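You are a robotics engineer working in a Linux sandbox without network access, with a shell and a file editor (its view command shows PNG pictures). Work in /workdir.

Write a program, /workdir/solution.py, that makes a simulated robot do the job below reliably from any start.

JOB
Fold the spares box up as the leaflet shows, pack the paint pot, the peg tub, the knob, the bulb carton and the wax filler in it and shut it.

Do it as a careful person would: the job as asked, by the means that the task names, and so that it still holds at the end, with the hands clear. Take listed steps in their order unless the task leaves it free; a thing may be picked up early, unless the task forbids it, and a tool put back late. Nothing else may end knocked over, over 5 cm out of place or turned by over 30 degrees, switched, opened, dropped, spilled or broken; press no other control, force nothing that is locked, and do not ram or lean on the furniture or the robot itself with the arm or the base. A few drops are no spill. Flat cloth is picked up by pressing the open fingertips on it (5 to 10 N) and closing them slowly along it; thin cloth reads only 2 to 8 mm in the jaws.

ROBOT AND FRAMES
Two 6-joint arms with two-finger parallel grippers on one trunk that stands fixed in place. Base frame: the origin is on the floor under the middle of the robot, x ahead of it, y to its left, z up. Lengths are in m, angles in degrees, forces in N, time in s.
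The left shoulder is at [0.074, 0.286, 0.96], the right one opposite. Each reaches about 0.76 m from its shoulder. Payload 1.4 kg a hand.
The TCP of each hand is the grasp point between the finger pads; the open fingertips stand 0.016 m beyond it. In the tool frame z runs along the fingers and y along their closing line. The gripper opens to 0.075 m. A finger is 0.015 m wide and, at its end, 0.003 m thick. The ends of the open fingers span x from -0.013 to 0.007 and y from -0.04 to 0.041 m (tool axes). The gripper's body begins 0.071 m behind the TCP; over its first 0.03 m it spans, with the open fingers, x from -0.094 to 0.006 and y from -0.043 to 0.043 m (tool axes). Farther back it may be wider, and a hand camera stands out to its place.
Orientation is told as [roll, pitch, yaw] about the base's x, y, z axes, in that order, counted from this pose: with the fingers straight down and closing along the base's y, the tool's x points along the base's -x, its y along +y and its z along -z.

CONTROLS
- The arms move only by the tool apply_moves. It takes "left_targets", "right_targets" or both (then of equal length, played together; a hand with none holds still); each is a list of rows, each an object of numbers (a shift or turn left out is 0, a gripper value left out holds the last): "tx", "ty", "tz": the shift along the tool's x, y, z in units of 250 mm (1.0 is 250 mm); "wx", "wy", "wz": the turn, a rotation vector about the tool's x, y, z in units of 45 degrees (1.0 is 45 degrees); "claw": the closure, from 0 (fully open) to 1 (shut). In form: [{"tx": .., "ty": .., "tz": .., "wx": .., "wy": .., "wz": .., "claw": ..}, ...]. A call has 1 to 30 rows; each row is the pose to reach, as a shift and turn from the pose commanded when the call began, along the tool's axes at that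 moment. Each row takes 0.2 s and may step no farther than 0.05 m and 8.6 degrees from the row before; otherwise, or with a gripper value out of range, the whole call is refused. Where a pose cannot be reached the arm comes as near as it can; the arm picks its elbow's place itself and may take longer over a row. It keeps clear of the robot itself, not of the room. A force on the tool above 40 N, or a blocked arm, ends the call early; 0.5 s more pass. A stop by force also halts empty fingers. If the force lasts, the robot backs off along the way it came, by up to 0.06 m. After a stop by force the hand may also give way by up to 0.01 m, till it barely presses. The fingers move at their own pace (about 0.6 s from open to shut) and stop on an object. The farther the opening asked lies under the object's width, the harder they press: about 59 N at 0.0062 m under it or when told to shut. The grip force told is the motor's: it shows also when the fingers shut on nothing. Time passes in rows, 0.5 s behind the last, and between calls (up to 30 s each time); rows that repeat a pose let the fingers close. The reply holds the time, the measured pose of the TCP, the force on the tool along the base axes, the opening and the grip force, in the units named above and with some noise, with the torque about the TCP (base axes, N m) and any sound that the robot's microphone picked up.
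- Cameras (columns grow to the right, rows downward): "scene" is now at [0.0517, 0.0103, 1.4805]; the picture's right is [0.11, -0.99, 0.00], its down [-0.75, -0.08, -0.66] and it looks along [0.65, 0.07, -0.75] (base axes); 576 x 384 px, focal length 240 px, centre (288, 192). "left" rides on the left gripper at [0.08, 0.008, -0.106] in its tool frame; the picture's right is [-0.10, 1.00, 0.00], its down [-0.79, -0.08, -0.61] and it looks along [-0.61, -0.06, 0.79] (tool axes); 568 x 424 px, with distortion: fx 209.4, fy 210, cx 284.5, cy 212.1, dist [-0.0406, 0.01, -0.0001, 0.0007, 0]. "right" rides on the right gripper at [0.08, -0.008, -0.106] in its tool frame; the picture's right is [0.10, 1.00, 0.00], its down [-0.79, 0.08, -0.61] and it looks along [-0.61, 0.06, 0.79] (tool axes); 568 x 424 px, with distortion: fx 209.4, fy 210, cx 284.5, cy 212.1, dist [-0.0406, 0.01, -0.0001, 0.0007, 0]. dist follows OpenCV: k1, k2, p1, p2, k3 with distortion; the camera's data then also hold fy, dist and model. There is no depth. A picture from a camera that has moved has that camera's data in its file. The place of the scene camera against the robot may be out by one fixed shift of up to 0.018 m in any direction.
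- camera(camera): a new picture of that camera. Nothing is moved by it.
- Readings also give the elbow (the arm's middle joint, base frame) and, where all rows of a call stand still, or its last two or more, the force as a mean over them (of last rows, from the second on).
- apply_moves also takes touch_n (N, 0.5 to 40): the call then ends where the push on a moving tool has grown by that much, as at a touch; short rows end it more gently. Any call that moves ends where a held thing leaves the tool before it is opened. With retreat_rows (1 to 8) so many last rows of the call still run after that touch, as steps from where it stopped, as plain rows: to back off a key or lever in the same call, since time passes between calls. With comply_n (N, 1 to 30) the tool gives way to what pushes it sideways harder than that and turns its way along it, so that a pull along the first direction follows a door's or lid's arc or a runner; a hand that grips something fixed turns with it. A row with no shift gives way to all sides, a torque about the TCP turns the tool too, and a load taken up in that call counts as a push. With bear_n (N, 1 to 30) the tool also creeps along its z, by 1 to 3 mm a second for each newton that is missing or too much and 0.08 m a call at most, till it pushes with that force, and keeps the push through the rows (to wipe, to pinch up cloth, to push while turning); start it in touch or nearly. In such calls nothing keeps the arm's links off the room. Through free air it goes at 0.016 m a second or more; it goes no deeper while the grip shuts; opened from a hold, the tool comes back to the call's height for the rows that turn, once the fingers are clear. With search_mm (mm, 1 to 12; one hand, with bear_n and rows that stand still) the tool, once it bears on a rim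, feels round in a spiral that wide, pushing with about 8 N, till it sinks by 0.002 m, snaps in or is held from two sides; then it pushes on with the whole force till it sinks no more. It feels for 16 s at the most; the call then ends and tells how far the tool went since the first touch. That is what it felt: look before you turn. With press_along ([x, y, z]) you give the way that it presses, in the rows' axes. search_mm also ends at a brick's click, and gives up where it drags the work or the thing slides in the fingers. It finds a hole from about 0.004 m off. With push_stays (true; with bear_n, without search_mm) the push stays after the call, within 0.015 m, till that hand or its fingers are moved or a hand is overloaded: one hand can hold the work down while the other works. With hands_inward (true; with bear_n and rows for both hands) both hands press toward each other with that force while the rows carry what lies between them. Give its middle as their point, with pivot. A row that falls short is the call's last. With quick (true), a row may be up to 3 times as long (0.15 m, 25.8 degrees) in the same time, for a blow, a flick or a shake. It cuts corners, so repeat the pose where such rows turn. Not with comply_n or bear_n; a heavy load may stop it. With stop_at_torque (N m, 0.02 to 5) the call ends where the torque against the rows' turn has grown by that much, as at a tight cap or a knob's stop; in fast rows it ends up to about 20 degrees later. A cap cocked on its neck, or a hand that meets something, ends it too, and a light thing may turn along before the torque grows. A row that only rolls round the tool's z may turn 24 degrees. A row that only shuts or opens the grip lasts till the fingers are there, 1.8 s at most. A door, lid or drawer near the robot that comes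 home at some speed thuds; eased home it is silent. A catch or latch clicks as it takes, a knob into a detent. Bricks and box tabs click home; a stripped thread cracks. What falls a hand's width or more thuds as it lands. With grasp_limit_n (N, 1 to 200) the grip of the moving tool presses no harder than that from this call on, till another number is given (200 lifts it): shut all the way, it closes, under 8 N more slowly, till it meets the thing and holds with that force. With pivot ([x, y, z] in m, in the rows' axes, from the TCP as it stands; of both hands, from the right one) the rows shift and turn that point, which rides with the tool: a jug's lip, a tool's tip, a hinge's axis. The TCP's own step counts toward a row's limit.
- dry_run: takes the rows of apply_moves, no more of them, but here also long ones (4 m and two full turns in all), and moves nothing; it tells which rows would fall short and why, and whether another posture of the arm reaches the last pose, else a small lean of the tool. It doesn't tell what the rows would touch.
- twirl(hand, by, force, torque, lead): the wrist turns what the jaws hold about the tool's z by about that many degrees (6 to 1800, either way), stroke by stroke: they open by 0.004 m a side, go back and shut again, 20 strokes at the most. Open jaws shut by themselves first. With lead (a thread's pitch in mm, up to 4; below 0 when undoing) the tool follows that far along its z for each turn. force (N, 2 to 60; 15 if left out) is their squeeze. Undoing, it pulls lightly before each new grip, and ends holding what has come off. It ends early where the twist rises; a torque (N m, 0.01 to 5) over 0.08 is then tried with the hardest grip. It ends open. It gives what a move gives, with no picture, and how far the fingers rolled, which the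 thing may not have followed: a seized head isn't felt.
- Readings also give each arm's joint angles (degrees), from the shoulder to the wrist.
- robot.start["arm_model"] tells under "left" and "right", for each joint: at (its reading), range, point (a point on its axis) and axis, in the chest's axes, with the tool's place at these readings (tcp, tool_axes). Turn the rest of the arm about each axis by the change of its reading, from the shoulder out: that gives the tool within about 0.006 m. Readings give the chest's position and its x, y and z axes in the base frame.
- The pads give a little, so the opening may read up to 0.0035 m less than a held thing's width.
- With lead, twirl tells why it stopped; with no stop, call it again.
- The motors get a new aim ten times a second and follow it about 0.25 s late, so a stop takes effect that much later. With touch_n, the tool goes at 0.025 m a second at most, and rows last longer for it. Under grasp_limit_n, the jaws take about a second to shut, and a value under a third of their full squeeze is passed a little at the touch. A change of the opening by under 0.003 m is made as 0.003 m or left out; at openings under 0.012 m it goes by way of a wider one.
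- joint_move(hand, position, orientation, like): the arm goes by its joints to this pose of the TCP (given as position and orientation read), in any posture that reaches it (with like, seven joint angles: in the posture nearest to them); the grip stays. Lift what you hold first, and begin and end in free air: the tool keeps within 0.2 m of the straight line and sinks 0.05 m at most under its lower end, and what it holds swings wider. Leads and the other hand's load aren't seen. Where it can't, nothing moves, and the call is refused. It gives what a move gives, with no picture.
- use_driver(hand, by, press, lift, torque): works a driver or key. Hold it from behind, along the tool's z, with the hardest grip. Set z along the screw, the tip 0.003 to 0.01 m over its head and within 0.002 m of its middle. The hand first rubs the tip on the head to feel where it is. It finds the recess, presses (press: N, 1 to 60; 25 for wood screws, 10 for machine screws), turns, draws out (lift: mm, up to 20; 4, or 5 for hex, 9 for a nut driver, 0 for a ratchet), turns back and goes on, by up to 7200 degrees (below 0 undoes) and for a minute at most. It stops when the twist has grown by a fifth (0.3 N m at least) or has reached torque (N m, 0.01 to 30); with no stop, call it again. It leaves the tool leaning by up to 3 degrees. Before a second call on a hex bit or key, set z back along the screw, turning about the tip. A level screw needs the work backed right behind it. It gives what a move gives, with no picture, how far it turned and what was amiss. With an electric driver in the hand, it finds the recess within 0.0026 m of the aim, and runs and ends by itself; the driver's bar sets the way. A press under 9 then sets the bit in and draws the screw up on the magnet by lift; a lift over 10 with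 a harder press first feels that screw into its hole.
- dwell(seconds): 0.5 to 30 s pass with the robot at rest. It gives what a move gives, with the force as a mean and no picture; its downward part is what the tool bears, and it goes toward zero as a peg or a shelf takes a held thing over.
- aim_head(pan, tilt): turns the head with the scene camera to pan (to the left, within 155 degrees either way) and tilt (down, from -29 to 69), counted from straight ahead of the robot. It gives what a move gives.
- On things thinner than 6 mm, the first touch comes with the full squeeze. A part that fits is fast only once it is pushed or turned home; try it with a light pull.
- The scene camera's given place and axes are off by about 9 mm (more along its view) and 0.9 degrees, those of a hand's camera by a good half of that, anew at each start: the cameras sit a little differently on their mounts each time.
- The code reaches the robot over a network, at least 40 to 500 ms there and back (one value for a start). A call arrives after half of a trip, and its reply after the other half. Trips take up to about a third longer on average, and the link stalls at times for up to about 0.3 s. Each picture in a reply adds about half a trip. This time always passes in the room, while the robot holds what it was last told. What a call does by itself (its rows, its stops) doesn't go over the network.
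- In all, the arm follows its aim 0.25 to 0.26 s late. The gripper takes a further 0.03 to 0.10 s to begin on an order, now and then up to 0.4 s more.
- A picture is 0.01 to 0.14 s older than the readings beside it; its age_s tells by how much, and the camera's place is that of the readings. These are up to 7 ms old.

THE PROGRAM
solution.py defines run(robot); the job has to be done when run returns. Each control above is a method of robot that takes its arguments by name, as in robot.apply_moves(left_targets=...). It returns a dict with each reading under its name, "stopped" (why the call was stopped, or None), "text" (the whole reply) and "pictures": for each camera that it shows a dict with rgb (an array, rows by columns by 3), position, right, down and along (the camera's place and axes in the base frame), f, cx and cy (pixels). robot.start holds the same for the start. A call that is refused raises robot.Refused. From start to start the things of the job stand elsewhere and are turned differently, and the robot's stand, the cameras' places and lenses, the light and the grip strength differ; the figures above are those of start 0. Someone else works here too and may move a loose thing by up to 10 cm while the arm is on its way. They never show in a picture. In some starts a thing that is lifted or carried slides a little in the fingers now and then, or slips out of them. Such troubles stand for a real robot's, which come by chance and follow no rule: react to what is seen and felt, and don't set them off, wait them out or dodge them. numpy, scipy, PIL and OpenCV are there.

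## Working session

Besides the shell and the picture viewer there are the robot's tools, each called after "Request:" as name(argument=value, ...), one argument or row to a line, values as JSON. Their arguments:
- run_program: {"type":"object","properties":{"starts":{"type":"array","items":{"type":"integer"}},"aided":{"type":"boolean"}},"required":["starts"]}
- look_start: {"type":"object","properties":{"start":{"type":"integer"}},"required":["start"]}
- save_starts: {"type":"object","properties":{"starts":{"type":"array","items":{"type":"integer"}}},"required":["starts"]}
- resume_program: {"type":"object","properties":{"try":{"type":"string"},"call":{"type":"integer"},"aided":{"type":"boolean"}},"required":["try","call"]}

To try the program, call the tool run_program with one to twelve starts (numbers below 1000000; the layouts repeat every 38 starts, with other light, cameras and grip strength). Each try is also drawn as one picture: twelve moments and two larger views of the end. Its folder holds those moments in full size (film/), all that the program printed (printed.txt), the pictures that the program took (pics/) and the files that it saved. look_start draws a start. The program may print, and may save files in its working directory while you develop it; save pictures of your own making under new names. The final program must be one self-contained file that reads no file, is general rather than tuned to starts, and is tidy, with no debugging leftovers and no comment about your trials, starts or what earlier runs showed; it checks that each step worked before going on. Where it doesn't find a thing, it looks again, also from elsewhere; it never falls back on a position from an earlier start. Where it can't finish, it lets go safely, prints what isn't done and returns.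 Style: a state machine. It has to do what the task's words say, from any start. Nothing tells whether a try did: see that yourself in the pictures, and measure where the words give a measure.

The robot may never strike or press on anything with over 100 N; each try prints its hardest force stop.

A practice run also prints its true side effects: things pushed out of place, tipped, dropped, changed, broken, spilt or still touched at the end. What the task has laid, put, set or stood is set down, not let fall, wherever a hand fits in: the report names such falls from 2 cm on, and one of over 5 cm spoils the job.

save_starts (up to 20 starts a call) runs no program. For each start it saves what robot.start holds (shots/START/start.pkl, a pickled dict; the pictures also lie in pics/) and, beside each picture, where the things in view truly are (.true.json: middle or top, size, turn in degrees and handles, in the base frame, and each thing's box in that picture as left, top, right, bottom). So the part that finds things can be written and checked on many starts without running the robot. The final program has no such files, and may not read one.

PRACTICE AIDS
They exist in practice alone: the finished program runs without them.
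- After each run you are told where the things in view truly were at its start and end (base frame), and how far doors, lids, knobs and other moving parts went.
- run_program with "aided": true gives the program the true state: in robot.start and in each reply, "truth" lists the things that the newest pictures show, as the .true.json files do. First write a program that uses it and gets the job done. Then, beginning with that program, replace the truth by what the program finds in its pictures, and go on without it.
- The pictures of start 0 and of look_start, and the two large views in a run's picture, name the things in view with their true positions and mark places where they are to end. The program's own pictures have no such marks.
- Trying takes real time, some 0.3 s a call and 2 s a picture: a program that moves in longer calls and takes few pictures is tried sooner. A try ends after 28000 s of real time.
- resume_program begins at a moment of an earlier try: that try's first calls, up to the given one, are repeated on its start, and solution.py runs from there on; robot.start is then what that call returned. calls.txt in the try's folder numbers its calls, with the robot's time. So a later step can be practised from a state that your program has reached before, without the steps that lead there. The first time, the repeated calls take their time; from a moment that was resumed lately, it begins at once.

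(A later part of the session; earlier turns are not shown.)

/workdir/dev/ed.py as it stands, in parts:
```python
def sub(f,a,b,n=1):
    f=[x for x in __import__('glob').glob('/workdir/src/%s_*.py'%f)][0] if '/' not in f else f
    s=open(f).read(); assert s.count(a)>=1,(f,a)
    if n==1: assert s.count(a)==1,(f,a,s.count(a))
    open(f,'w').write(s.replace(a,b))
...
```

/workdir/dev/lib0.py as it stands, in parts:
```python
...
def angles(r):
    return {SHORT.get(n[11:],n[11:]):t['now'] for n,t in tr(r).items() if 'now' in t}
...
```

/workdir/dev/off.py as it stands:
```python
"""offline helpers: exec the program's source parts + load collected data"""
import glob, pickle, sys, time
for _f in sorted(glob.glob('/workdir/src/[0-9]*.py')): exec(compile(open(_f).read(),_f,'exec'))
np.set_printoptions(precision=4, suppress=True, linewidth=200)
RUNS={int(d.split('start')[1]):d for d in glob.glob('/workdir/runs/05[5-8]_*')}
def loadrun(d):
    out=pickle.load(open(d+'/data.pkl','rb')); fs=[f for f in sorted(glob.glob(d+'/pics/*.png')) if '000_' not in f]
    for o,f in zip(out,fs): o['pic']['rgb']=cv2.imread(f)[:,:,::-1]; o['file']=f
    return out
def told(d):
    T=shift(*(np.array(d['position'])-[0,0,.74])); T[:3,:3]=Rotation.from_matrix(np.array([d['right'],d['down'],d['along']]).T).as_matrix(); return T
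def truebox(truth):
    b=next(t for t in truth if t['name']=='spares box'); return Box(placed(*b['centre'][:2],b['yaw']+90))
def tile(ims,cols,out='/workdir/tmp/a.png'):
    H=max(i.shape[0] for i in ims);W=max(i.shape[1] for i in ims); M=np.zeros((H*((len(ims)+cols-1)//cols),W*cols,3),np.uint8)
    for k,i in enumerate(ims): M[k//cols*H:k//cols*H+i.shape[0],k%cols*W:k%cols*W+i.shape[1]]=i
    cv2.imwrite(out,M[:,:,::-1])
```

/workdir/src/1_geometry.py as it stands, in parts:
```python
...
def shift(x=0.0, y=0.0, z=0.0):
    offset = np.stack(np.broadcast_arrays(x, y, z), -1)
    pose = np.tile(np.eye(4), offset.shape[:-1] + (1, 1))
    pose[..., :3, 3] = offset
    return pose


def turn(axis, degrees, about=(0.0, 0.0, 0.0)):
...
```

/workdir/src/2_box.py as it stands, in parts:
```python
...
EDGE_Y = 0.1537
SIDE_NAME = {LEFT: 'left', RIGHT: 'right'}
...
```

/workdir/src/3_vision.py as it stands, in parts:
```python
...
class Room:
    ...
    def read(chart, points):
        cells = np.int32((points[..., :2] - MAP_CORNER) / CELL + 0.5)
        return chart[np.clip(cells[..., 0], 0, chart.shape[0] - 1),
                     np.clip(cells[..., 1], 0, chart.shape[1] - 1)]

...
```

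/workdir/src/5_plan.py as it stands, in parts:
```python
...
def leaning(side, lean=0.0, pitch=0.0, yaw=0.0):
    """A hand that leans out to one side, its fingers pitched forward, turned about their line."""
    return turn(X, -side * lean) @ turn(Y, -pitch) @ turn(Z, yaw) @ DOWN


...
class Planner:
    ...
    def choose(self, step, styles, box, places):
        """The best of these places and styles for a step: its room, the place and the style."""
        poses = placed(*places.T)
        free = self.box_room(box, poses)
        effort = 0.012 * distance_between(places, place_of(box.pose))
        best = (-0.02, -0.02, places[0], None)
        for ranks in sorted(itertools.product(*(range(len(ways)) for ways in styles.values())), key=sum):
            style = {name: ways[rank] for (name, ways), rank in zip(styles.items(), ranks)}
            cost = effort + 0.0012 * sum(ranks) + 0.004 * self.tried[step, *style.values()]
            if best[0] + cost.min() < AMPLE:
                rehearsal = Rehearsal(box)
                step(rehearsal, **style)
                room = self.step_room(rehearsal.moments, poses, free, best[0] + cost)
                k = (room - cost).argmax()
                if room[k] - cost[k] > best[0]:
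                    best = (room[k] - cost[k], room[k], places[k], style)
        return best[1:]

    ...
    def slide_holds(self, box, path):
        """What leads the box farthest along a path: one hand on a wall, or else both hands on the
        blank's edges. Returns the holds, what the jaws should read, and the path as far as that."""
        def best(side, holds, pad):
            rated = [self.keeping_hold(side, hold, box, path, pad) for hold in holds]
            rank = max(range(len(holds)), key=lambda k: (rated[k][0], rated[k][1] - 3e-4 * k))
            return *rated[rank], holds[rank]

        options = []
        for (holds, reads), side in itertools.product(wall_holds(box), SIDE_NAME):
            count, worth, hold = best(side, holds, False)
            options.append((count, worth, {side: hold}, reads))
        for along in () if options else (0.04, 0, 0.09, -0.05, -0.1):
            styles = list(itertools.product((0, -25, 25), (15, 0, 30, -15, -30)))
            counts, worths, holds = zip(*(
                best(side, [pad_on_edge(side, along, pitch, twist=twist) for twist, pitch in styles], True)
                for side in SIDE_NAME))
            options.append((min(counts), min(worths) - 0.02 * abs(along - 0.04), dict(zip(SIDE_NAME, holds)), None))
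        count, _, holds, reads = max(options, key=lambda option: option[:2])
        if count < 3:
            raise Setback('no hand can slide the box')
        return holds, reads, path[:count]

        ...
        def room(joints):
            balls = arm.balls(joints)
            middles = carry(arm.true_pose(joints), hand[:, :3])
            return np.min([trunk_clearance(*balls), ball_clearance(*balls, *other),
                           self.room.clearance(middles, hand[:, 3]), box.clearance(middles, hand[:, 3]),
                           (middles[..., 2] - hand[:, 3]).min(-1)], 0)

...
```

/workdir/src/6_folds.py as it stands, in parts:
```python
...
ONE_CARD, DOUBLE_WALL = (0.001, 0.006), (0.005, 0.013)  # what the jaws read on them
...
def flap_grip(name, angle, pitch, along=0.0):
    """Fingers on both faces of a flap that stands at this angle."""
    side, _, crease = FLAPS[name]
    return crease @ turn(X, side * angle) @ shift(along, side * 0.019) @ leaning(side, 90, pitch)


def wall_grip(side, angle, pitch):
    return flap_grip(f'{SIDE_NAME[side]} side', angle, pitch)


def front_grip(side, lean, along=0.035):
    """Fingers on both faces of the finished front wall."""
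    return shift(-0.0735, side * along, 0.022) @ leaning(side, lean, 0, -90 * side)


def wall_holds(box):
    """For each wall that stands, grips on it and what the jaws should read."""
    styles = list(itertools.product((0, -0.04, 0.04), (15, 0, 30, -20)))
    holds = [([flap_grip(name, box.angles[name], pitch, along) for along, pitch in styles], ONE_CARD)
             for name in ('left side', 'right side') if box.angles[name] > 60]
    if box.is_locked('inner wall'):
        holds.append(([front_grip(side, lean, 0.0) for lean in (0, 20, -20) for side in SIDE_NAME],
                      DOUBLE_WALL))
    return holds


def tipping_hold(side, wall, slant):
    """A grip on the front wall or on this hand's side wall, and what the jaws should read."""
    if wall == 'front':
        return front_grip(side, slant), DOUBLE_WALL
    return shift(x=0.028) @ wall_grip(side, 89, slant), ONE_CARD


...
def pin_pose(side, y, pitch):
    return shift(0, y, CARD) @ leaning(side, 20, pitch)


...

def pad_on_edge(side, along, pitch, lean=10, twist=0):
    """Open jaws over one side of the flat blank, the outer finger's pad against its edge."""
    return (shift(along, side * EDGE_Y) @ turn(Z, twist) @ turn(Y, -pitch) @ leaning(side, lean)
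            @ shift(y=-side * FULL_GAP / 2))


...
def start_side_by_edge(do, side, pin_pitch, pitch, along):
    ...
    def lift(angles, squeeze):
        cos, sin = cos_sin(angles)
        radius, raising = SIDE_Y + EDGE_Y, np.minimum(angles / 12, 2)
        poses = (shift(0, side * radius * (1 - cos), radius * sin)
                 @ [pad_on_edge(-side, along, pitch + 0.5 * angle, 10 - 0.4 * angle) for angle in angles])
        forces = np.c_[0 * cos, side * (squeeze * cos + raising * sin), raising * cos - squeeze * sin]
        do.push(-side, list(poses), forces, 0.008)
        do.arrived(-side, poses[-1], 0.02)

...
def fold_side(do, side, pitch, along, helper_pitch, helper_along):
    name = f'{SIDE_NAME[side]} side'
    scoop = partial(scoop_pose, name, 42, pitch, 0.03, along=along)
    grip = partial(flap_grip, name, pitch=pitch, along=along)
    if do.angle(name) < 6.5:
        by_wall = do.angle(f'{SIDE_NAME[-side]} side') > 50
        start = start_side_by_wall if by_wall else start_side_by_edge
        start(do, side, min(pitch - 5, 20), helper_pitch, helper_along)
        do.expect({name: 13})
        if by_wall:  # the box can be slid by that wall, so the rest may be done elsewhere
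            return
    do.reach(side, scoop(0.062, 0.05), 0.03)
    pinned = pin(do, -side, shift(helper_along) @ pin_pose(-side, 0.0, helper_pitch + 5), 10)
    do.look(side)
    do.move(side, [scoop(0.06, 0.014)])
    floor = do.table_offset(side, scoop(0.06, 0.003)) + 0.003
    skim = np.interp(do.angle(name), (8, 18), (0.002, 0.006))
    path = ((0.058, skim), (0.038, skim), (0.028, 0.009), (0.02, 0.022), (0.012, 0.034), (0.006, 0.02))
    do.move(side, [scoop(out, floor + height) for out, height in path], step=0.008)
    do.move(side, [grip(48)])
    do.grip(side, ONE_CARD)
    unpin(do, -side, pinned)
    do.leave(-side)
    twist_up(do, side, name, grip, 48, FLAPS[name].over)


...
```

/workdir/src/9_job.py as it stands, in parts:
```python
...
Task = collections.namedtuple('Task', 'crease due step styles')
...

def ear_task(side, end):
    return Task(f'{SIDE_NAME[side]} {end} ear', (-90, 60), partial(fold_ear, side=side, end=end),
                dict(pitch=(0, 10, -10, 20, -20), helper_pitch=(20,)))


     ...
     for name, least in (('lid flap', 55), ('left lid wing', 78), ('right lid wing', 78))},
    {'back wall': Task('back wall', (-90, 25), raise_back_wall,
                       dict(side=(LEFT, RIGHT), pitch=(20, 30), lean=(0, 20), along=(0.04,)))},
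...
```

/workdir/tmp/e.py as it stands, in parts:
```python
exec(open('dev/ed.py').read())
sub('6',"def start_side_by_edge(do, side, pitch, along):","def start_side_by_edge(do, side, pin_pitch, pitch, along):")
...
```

View /workdir/tmp/a.png

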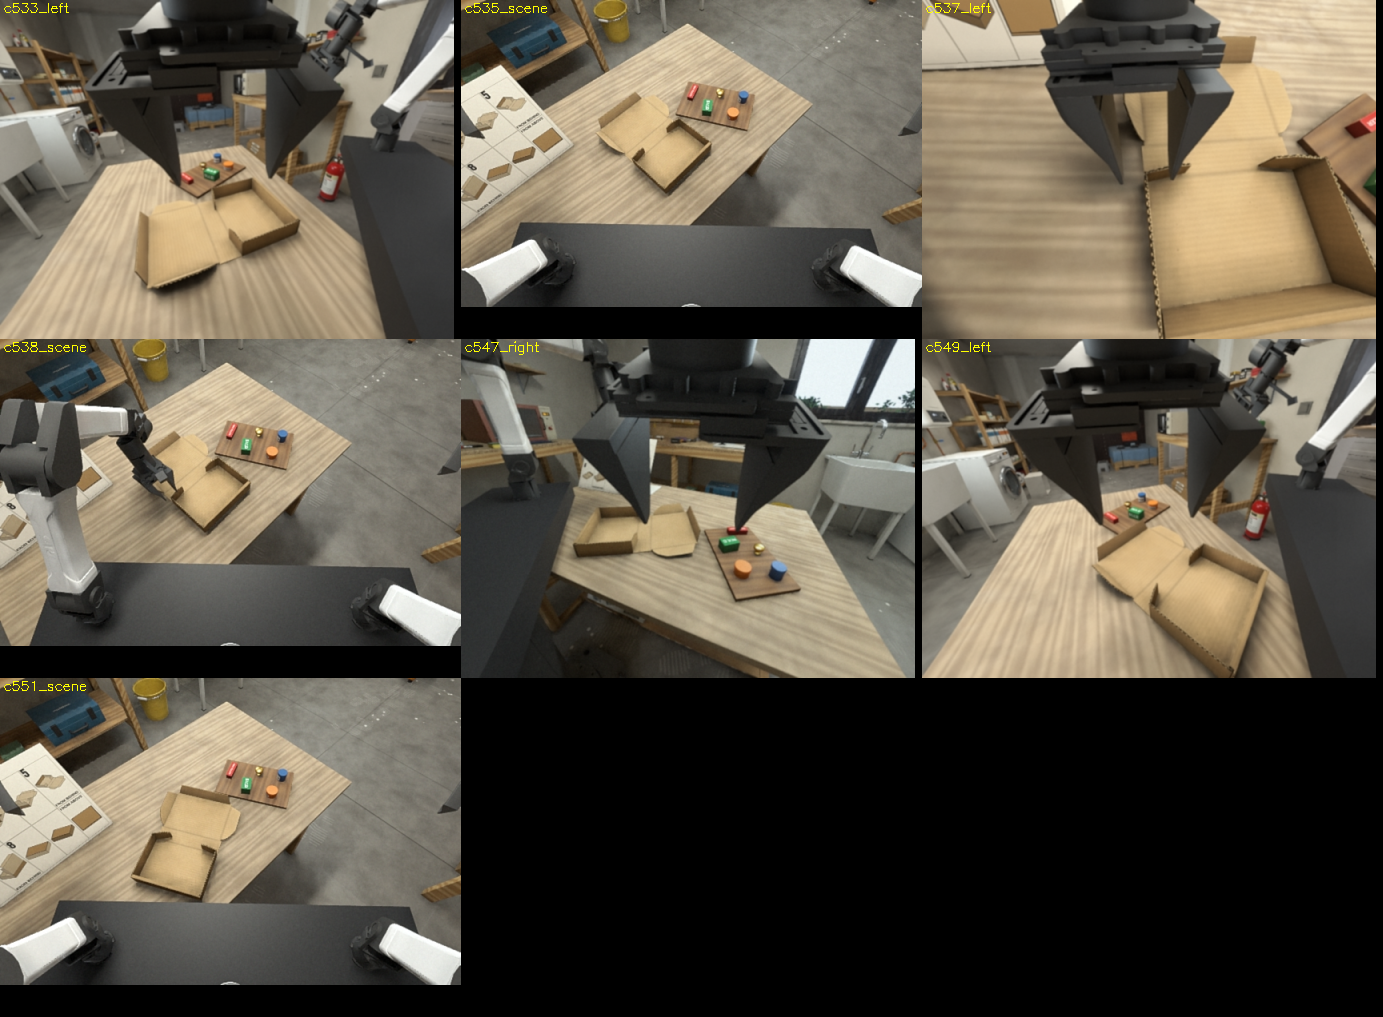

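```bash
cd /workdir; cat dev/ed.py; cat > tmp/e1.py <<'EOF'
exec(open('dev/ed.py').read())
sub('6',"""    styles = list(itertools.product((0, -0.04, 0.04), (15, 0, 30, -20)))
    holds = [([flap_grip(name, box.angles[name], pitch, along) for along, pitch in styles], ONE_CARD)
             for name in ('left side', 'right side') if box.angles[name] > 60]
""","""    styles = [(pitch, along + between_ears(pitch)) for along in (0, -0.027, 0.027) for pitch in (15, 0, 30, -20)]
    holds = [([flap_grip(name, box.angles[name], *style) for style in styles], ONE_CARD)
             for name in ('left side', 'right side') if box.angles[name] > 60]
""")
sub('6','''def front_grip(side''','''def between_ears(pitch):
    """Where on a side wall the wedge-shaped fingers are as far from one ear as from the other."""
    return 0.0007 * (pitch - 20)


def front_grip(side''')
sub('6',"shift(x=0.028) @ wall_grip(side, 89, slant)","shift(x=0.036 + between_ears(slant)) @ wall_grip(side, 89, slant)")
sub('6','''def pad_on_edge(side, along, pitch, lean=10, twist=0):
    """Open jaws over one side of the flat blank, the outer finger's pad against its edge."""
    return (shift(along, side * EDGE_Y) @ turn(Z, twist) @ turn(Y, -pitch) @ leaning(side, lean)
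''','''def pad_on_edge(side, along, pitch, lean=6, twist=15):
    """Open jaws over one side of the flat blank, the outer finger's pad against its edge. The
    twist puts the pad's lower corner first, so that it does not ride up on the card."""
    return (shift(along, side * EDGE_Y) @ turn(Z, side * twist) @ turn(Y, -pitch) @ leaning(side, lean)
''')
sub('6',"pitch + 0.5 * angle, 10 - 0.4 * angle)","pitch + 0.5 * angle, 6 - 0.35 * angle)")
sub('6',"pin_pose(-side, 0.0, helper_pitch + 5)","pin_pose(-side, 0.0, min(helper_pitch + 5, 35))")
sub('5_',"styles = list(itertools.product((0, -25, 25), (15, 0, 30, -15, -30)))","styles = list(itertools.product((10, 25, -20), (15, 0, 30, -15, -30)))")
sub('5_',"""            cost = effort + 0.0012 * sum(ranks) + 0.004 * self.tried[step, *style.values()]
""","""            doubt = 0.005 * self.tried[step, *style.values()]
            cost = effort + 0.0012 * sum(ranks) + doubt
""")
sub('5_',"best = (room[k] - cost[k], room[k], places[k], style)","best = (room[k] - cost[k], room[k] - doubt, places[k], style)")
sub('9',"""def ear_task(side, end):
    return Task(f'{SIDE_NAME[side]} {end} ear', (-90, 60), partial""","""def ear_task(side, end, due=(-90, 60)):
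    return Task(f'{SIDE_NAME[side]} {end} ear', due, partial""")
sub('9',"""    {'back wall': Task(""","""    {f'{name} back ear further': ear_task(side, 'back', (60, 74)) for side, name in SIDE_NAME.items()},
    {'back wall': Task(""")
EOF
python3 tmp/e1.py; cat tmp/p1.py; OMP_NUM_THREADS=1 timeout 550 python3 tmp/p1.py s2 5 12 19 20 26 30 33 36
```

```text
def sub(f,a,b,n=1):
    f=[x for x in __import__('glob').glob('/workdir/src/%s_*.py'%f)][0] if '/' not in f else f
    s=open(f).read(); assert s.count(a)>=1,(f,a)
    if n==1: assert s.count(a)==1,(f,a,s.count(a))
    open(f,'w').write(s.replace(a,b))
def between(f,a,b,new):
    f=[x for x in __import__('glob').glob('/workdir/src/%s_*.py'%f)][0] if '/' not in f else f
    s=open(f).read(); assert s.count(a)==1,(f,a,s.count(a)); i=s.index(a); j=s.index(b,i+1) if b else len(s)
    open(f,'w').write(s[:i]+new+s[j:])
exec(open('dev/off.py').read())
import traceback
rooms=pickle.load(open('tmp/rooms.pkl','rb')); errs=pickle.load(open('tmp/errs.pkl','rb'))
AFTER={'left side':{'left side':79},'right side':{'right side':79},'front wall':{'front wall':40},'inner wall':{'front wall':90,'wall top':80,'inner wall':100,'left side':89,'right side':89,'left front ear':90,'right front ear':90},'back wall':{'back wall':42},'lid flap':{'lid flap':68},'packing':{},'lid':{},'left lid wing':{'left lid wing':87},'right lid wing':{'right lid wing':87}}
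SH={'left side':'LS','right side':'RS','left front ear':'LFE','right front ear':'RFE','left back ear':'LBE','right back ear':'RBE','front wall':'FW','inner wall':'IW','back wall':'BW','lid flap':'TK','left lid wing':'LW','right lid wing':'RW','packing':'PK','shutting':'LID'}
class Rg: camera_seats=Rig(type("R",(),dict(start=pickle.load(open("shots/0/start.pkl","rb"))))).camera_seats
def setup(k):
    rig=Rg(); rig.arms={s:Arm(s) for s in (1,-1)}
    for s in (1,-1): rig.arms[s].__dict__=errs[k][s]
    room=Room.__new__(Room); room.__dict__=copy.deepcopy(rooms[k][0]); return Planner(rig,room),Box(rooms[k][1])
def why(pl,box,n,place,style):
    P=placed(*place); r=Rehearsal(box); lines=[]; mv=r.move
    def move(side,poses,*a,**k):
        n0=len(r.moments); mv(side,poses,*a,**k); f=[x for x in traceback.extract_stack() if '6_folds' in x.filename or '5b' in x.filename][-1]; lines.extend(['%s:%d'%(f.name[:8],f.lineno)]*(len(r.moments)-n0))
    r.move=move; TASKS[n].step(r,**style); out=[(pl.box_room(box,P[None])[0],'box')]
    for (side,h,gap,o),ln in zip(r.moments,lines):
        H=(P@h)[None]; O=parked_pose(-side) if o is None else (P@o)[None]; a=pl.arms[side]; j,re=a.reach(H); b=a.balls(j); ob=pl.arms[-side].balls(pl.arms[-side].reach(O)[0]); hand=hand_balls(gap); m=carry(H,hand[:,:3])
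        st=np.minimum(j-JOINT_RANGE[0],JOINT_RANGE[1]-j)[0]; t='LR'[side<0]+' '+ln+' '
        out+=[(re[0],t+('j%d'%(st.argmin()+1) if abs(st.min()*METRES_PER_DEGREE-re[0])<1e-6 else 'far')),(trunk_clearance(*b)[0]-.004,t+'trunk'),(ball_clearance(*b,*ob)[0]-.008,t+'arm'),(pl.room.clearance(carry(H,hand[:,:3]),hand[:,3])[0],t+'room'),(np.where(m[...,2]<.008,Room.read(pl.room.on_table,m),1).min(),t+'edge')]
    out.sort(); seen=[]; 
    for v,t in out:
        if v<out[0][0]+.008 and (t[0],t.split()[-1]) not in [(u[0],u.split()[-1]) for _,u in seen]: seen.append((v,t))
    return '; '.join('%s %d'%(t,round(v*1e3)) for v,t in seen[:4])
def plan(k,steps=99,verbose=False):
    pl,box=setup(k)
    if steps<0:
        box=box.changed(TRAY|{'left back ear':82,'right back ear':82},placed(*pl.choose(lambda do:0,{},box,PLACES)[1])); steps=99
    if 1: job=Job.__new__(Job); job.planner=pl; job.do=Rg(); out='%d: '%k; job.tries=collections.Counter()
    for step in LEAFLET[:steps]:
        job.do.box=box; job.due=[n for n in step if n=='packing' or job.is_due(n)]
        while job.due:
            job.do.box=box; room,place,style,n=job.best_task(pl.best_place); ok=''
            try:
                for it in range(4):
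                    if distance_between(place,place_of(box.pose))<.003: break
                    box=box.changed(pose=placed(*pl.slide_holds(box,pl.slide_path(box,place))[-1][-1]))
            except Setback as e: ok='!'+str(e)[:12]
            if verbose>1 or verbose and (room<.012 or ok): out+='\n %s %d %s %s %s %s'%(SH.get(n,n),round(room*1e3),np.int32(place*[100,100,1]),list((style or {}).values()),ok,why(pl,box,n,place,style) if style else '')
            elif room<.012 or ok: out+='%s %d%s, '%(SH.get(n,n),round(room*1e3),ok)
            r=Rehearsal(box); style and TASKS[n].step(r,**style); box=box.changed(r.box.angles if style else AFTER.get(n,{n:82}),placed(*place)); (job.due.remove(n) if n=='packing' or not style or not job.__setattr__('do',job.do) and not (setattr(job.do,'box',box) or job.is_due(n)) else 0)
            if n=='packing': pl.room.spares={}
    return out
if __name__=='__main__':
    from multiprocessing import Pool
    ks=[int(a) for a in sys.argv[1:] if a.isdigit()] or range(38); st=[int(a[1:]) for a in sys.argv[1:] if a[0]=='s']
    with Pool(2) as p: R=p.starmap(plan,[(k,st[0] if st else 99,sum(a.count('v') for a in sys.argv[1:])) for k in ks],1)
    print('fine:',*[r[:-2] for r in R if r.endswith(': ')]); print('\n'.join(r for r in R if not r.endswith(': ')))
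fine: 5 12 19 20 26 33 36
30: RS 7, LS 6, Traceback (most recent call last):
  File "/workdir/tmp/e1.py", line 26, in <module>
    sub('5_',"styles = list(itertools.product((0, -25, 25), (15, 0, 30, -15, -30)))","styles = list(itertools.product((10, 25, -20), (15, 0, 30, -15, -30)))")
    ~~~^^^^^^^^^^^^^^^^^^^^^^^^^^^^^^^^^^^^^^^^^^^^^^^^^^^^^^^^^^^^^^^^^^^^^^^^^^^^^^^^^^^^^^^^^^^^^^^^^^^^^^^^^^^^^^^^^^^^^^^^^^^^^^^^^^^^^^^^^^^^^^^^^^^^^^^
  File "<string>", line 2, in sub
IndexError: list index out of range
```

```bash
cd /workdir; python3 - <<'EOF'
s=open('tmp/e1.py').read()
s="exec(open('dev/ed.py').read())\n"+s[s.index("sub('5_',"):].replace("sub('5_',","sub('5',")
exec(s)
EOF
OMP_NUM_THREADS=1 timeout 570 python3 tmp/p1.py s2 v 30 12 20 36 5 26 33
```

```text
fine: 12 20 36 5 26 33
30: 
 RS 7 [37 20 20] [38, -0.04, 15, 0.035]  box 7; R fold_sid:196 room 8; R twist_up:167 far 10; R twist_up:167 trunk 11
 LS 6 [40 18 38] [8, 0, 40, 0]  R start_si:150 far 6; L pin:91 trunk 8; R take:68 room 8; L unpin:97 room 10
```

```bash
cd /workdir; dev/build setbacks=10
```

```text
(no output)
```

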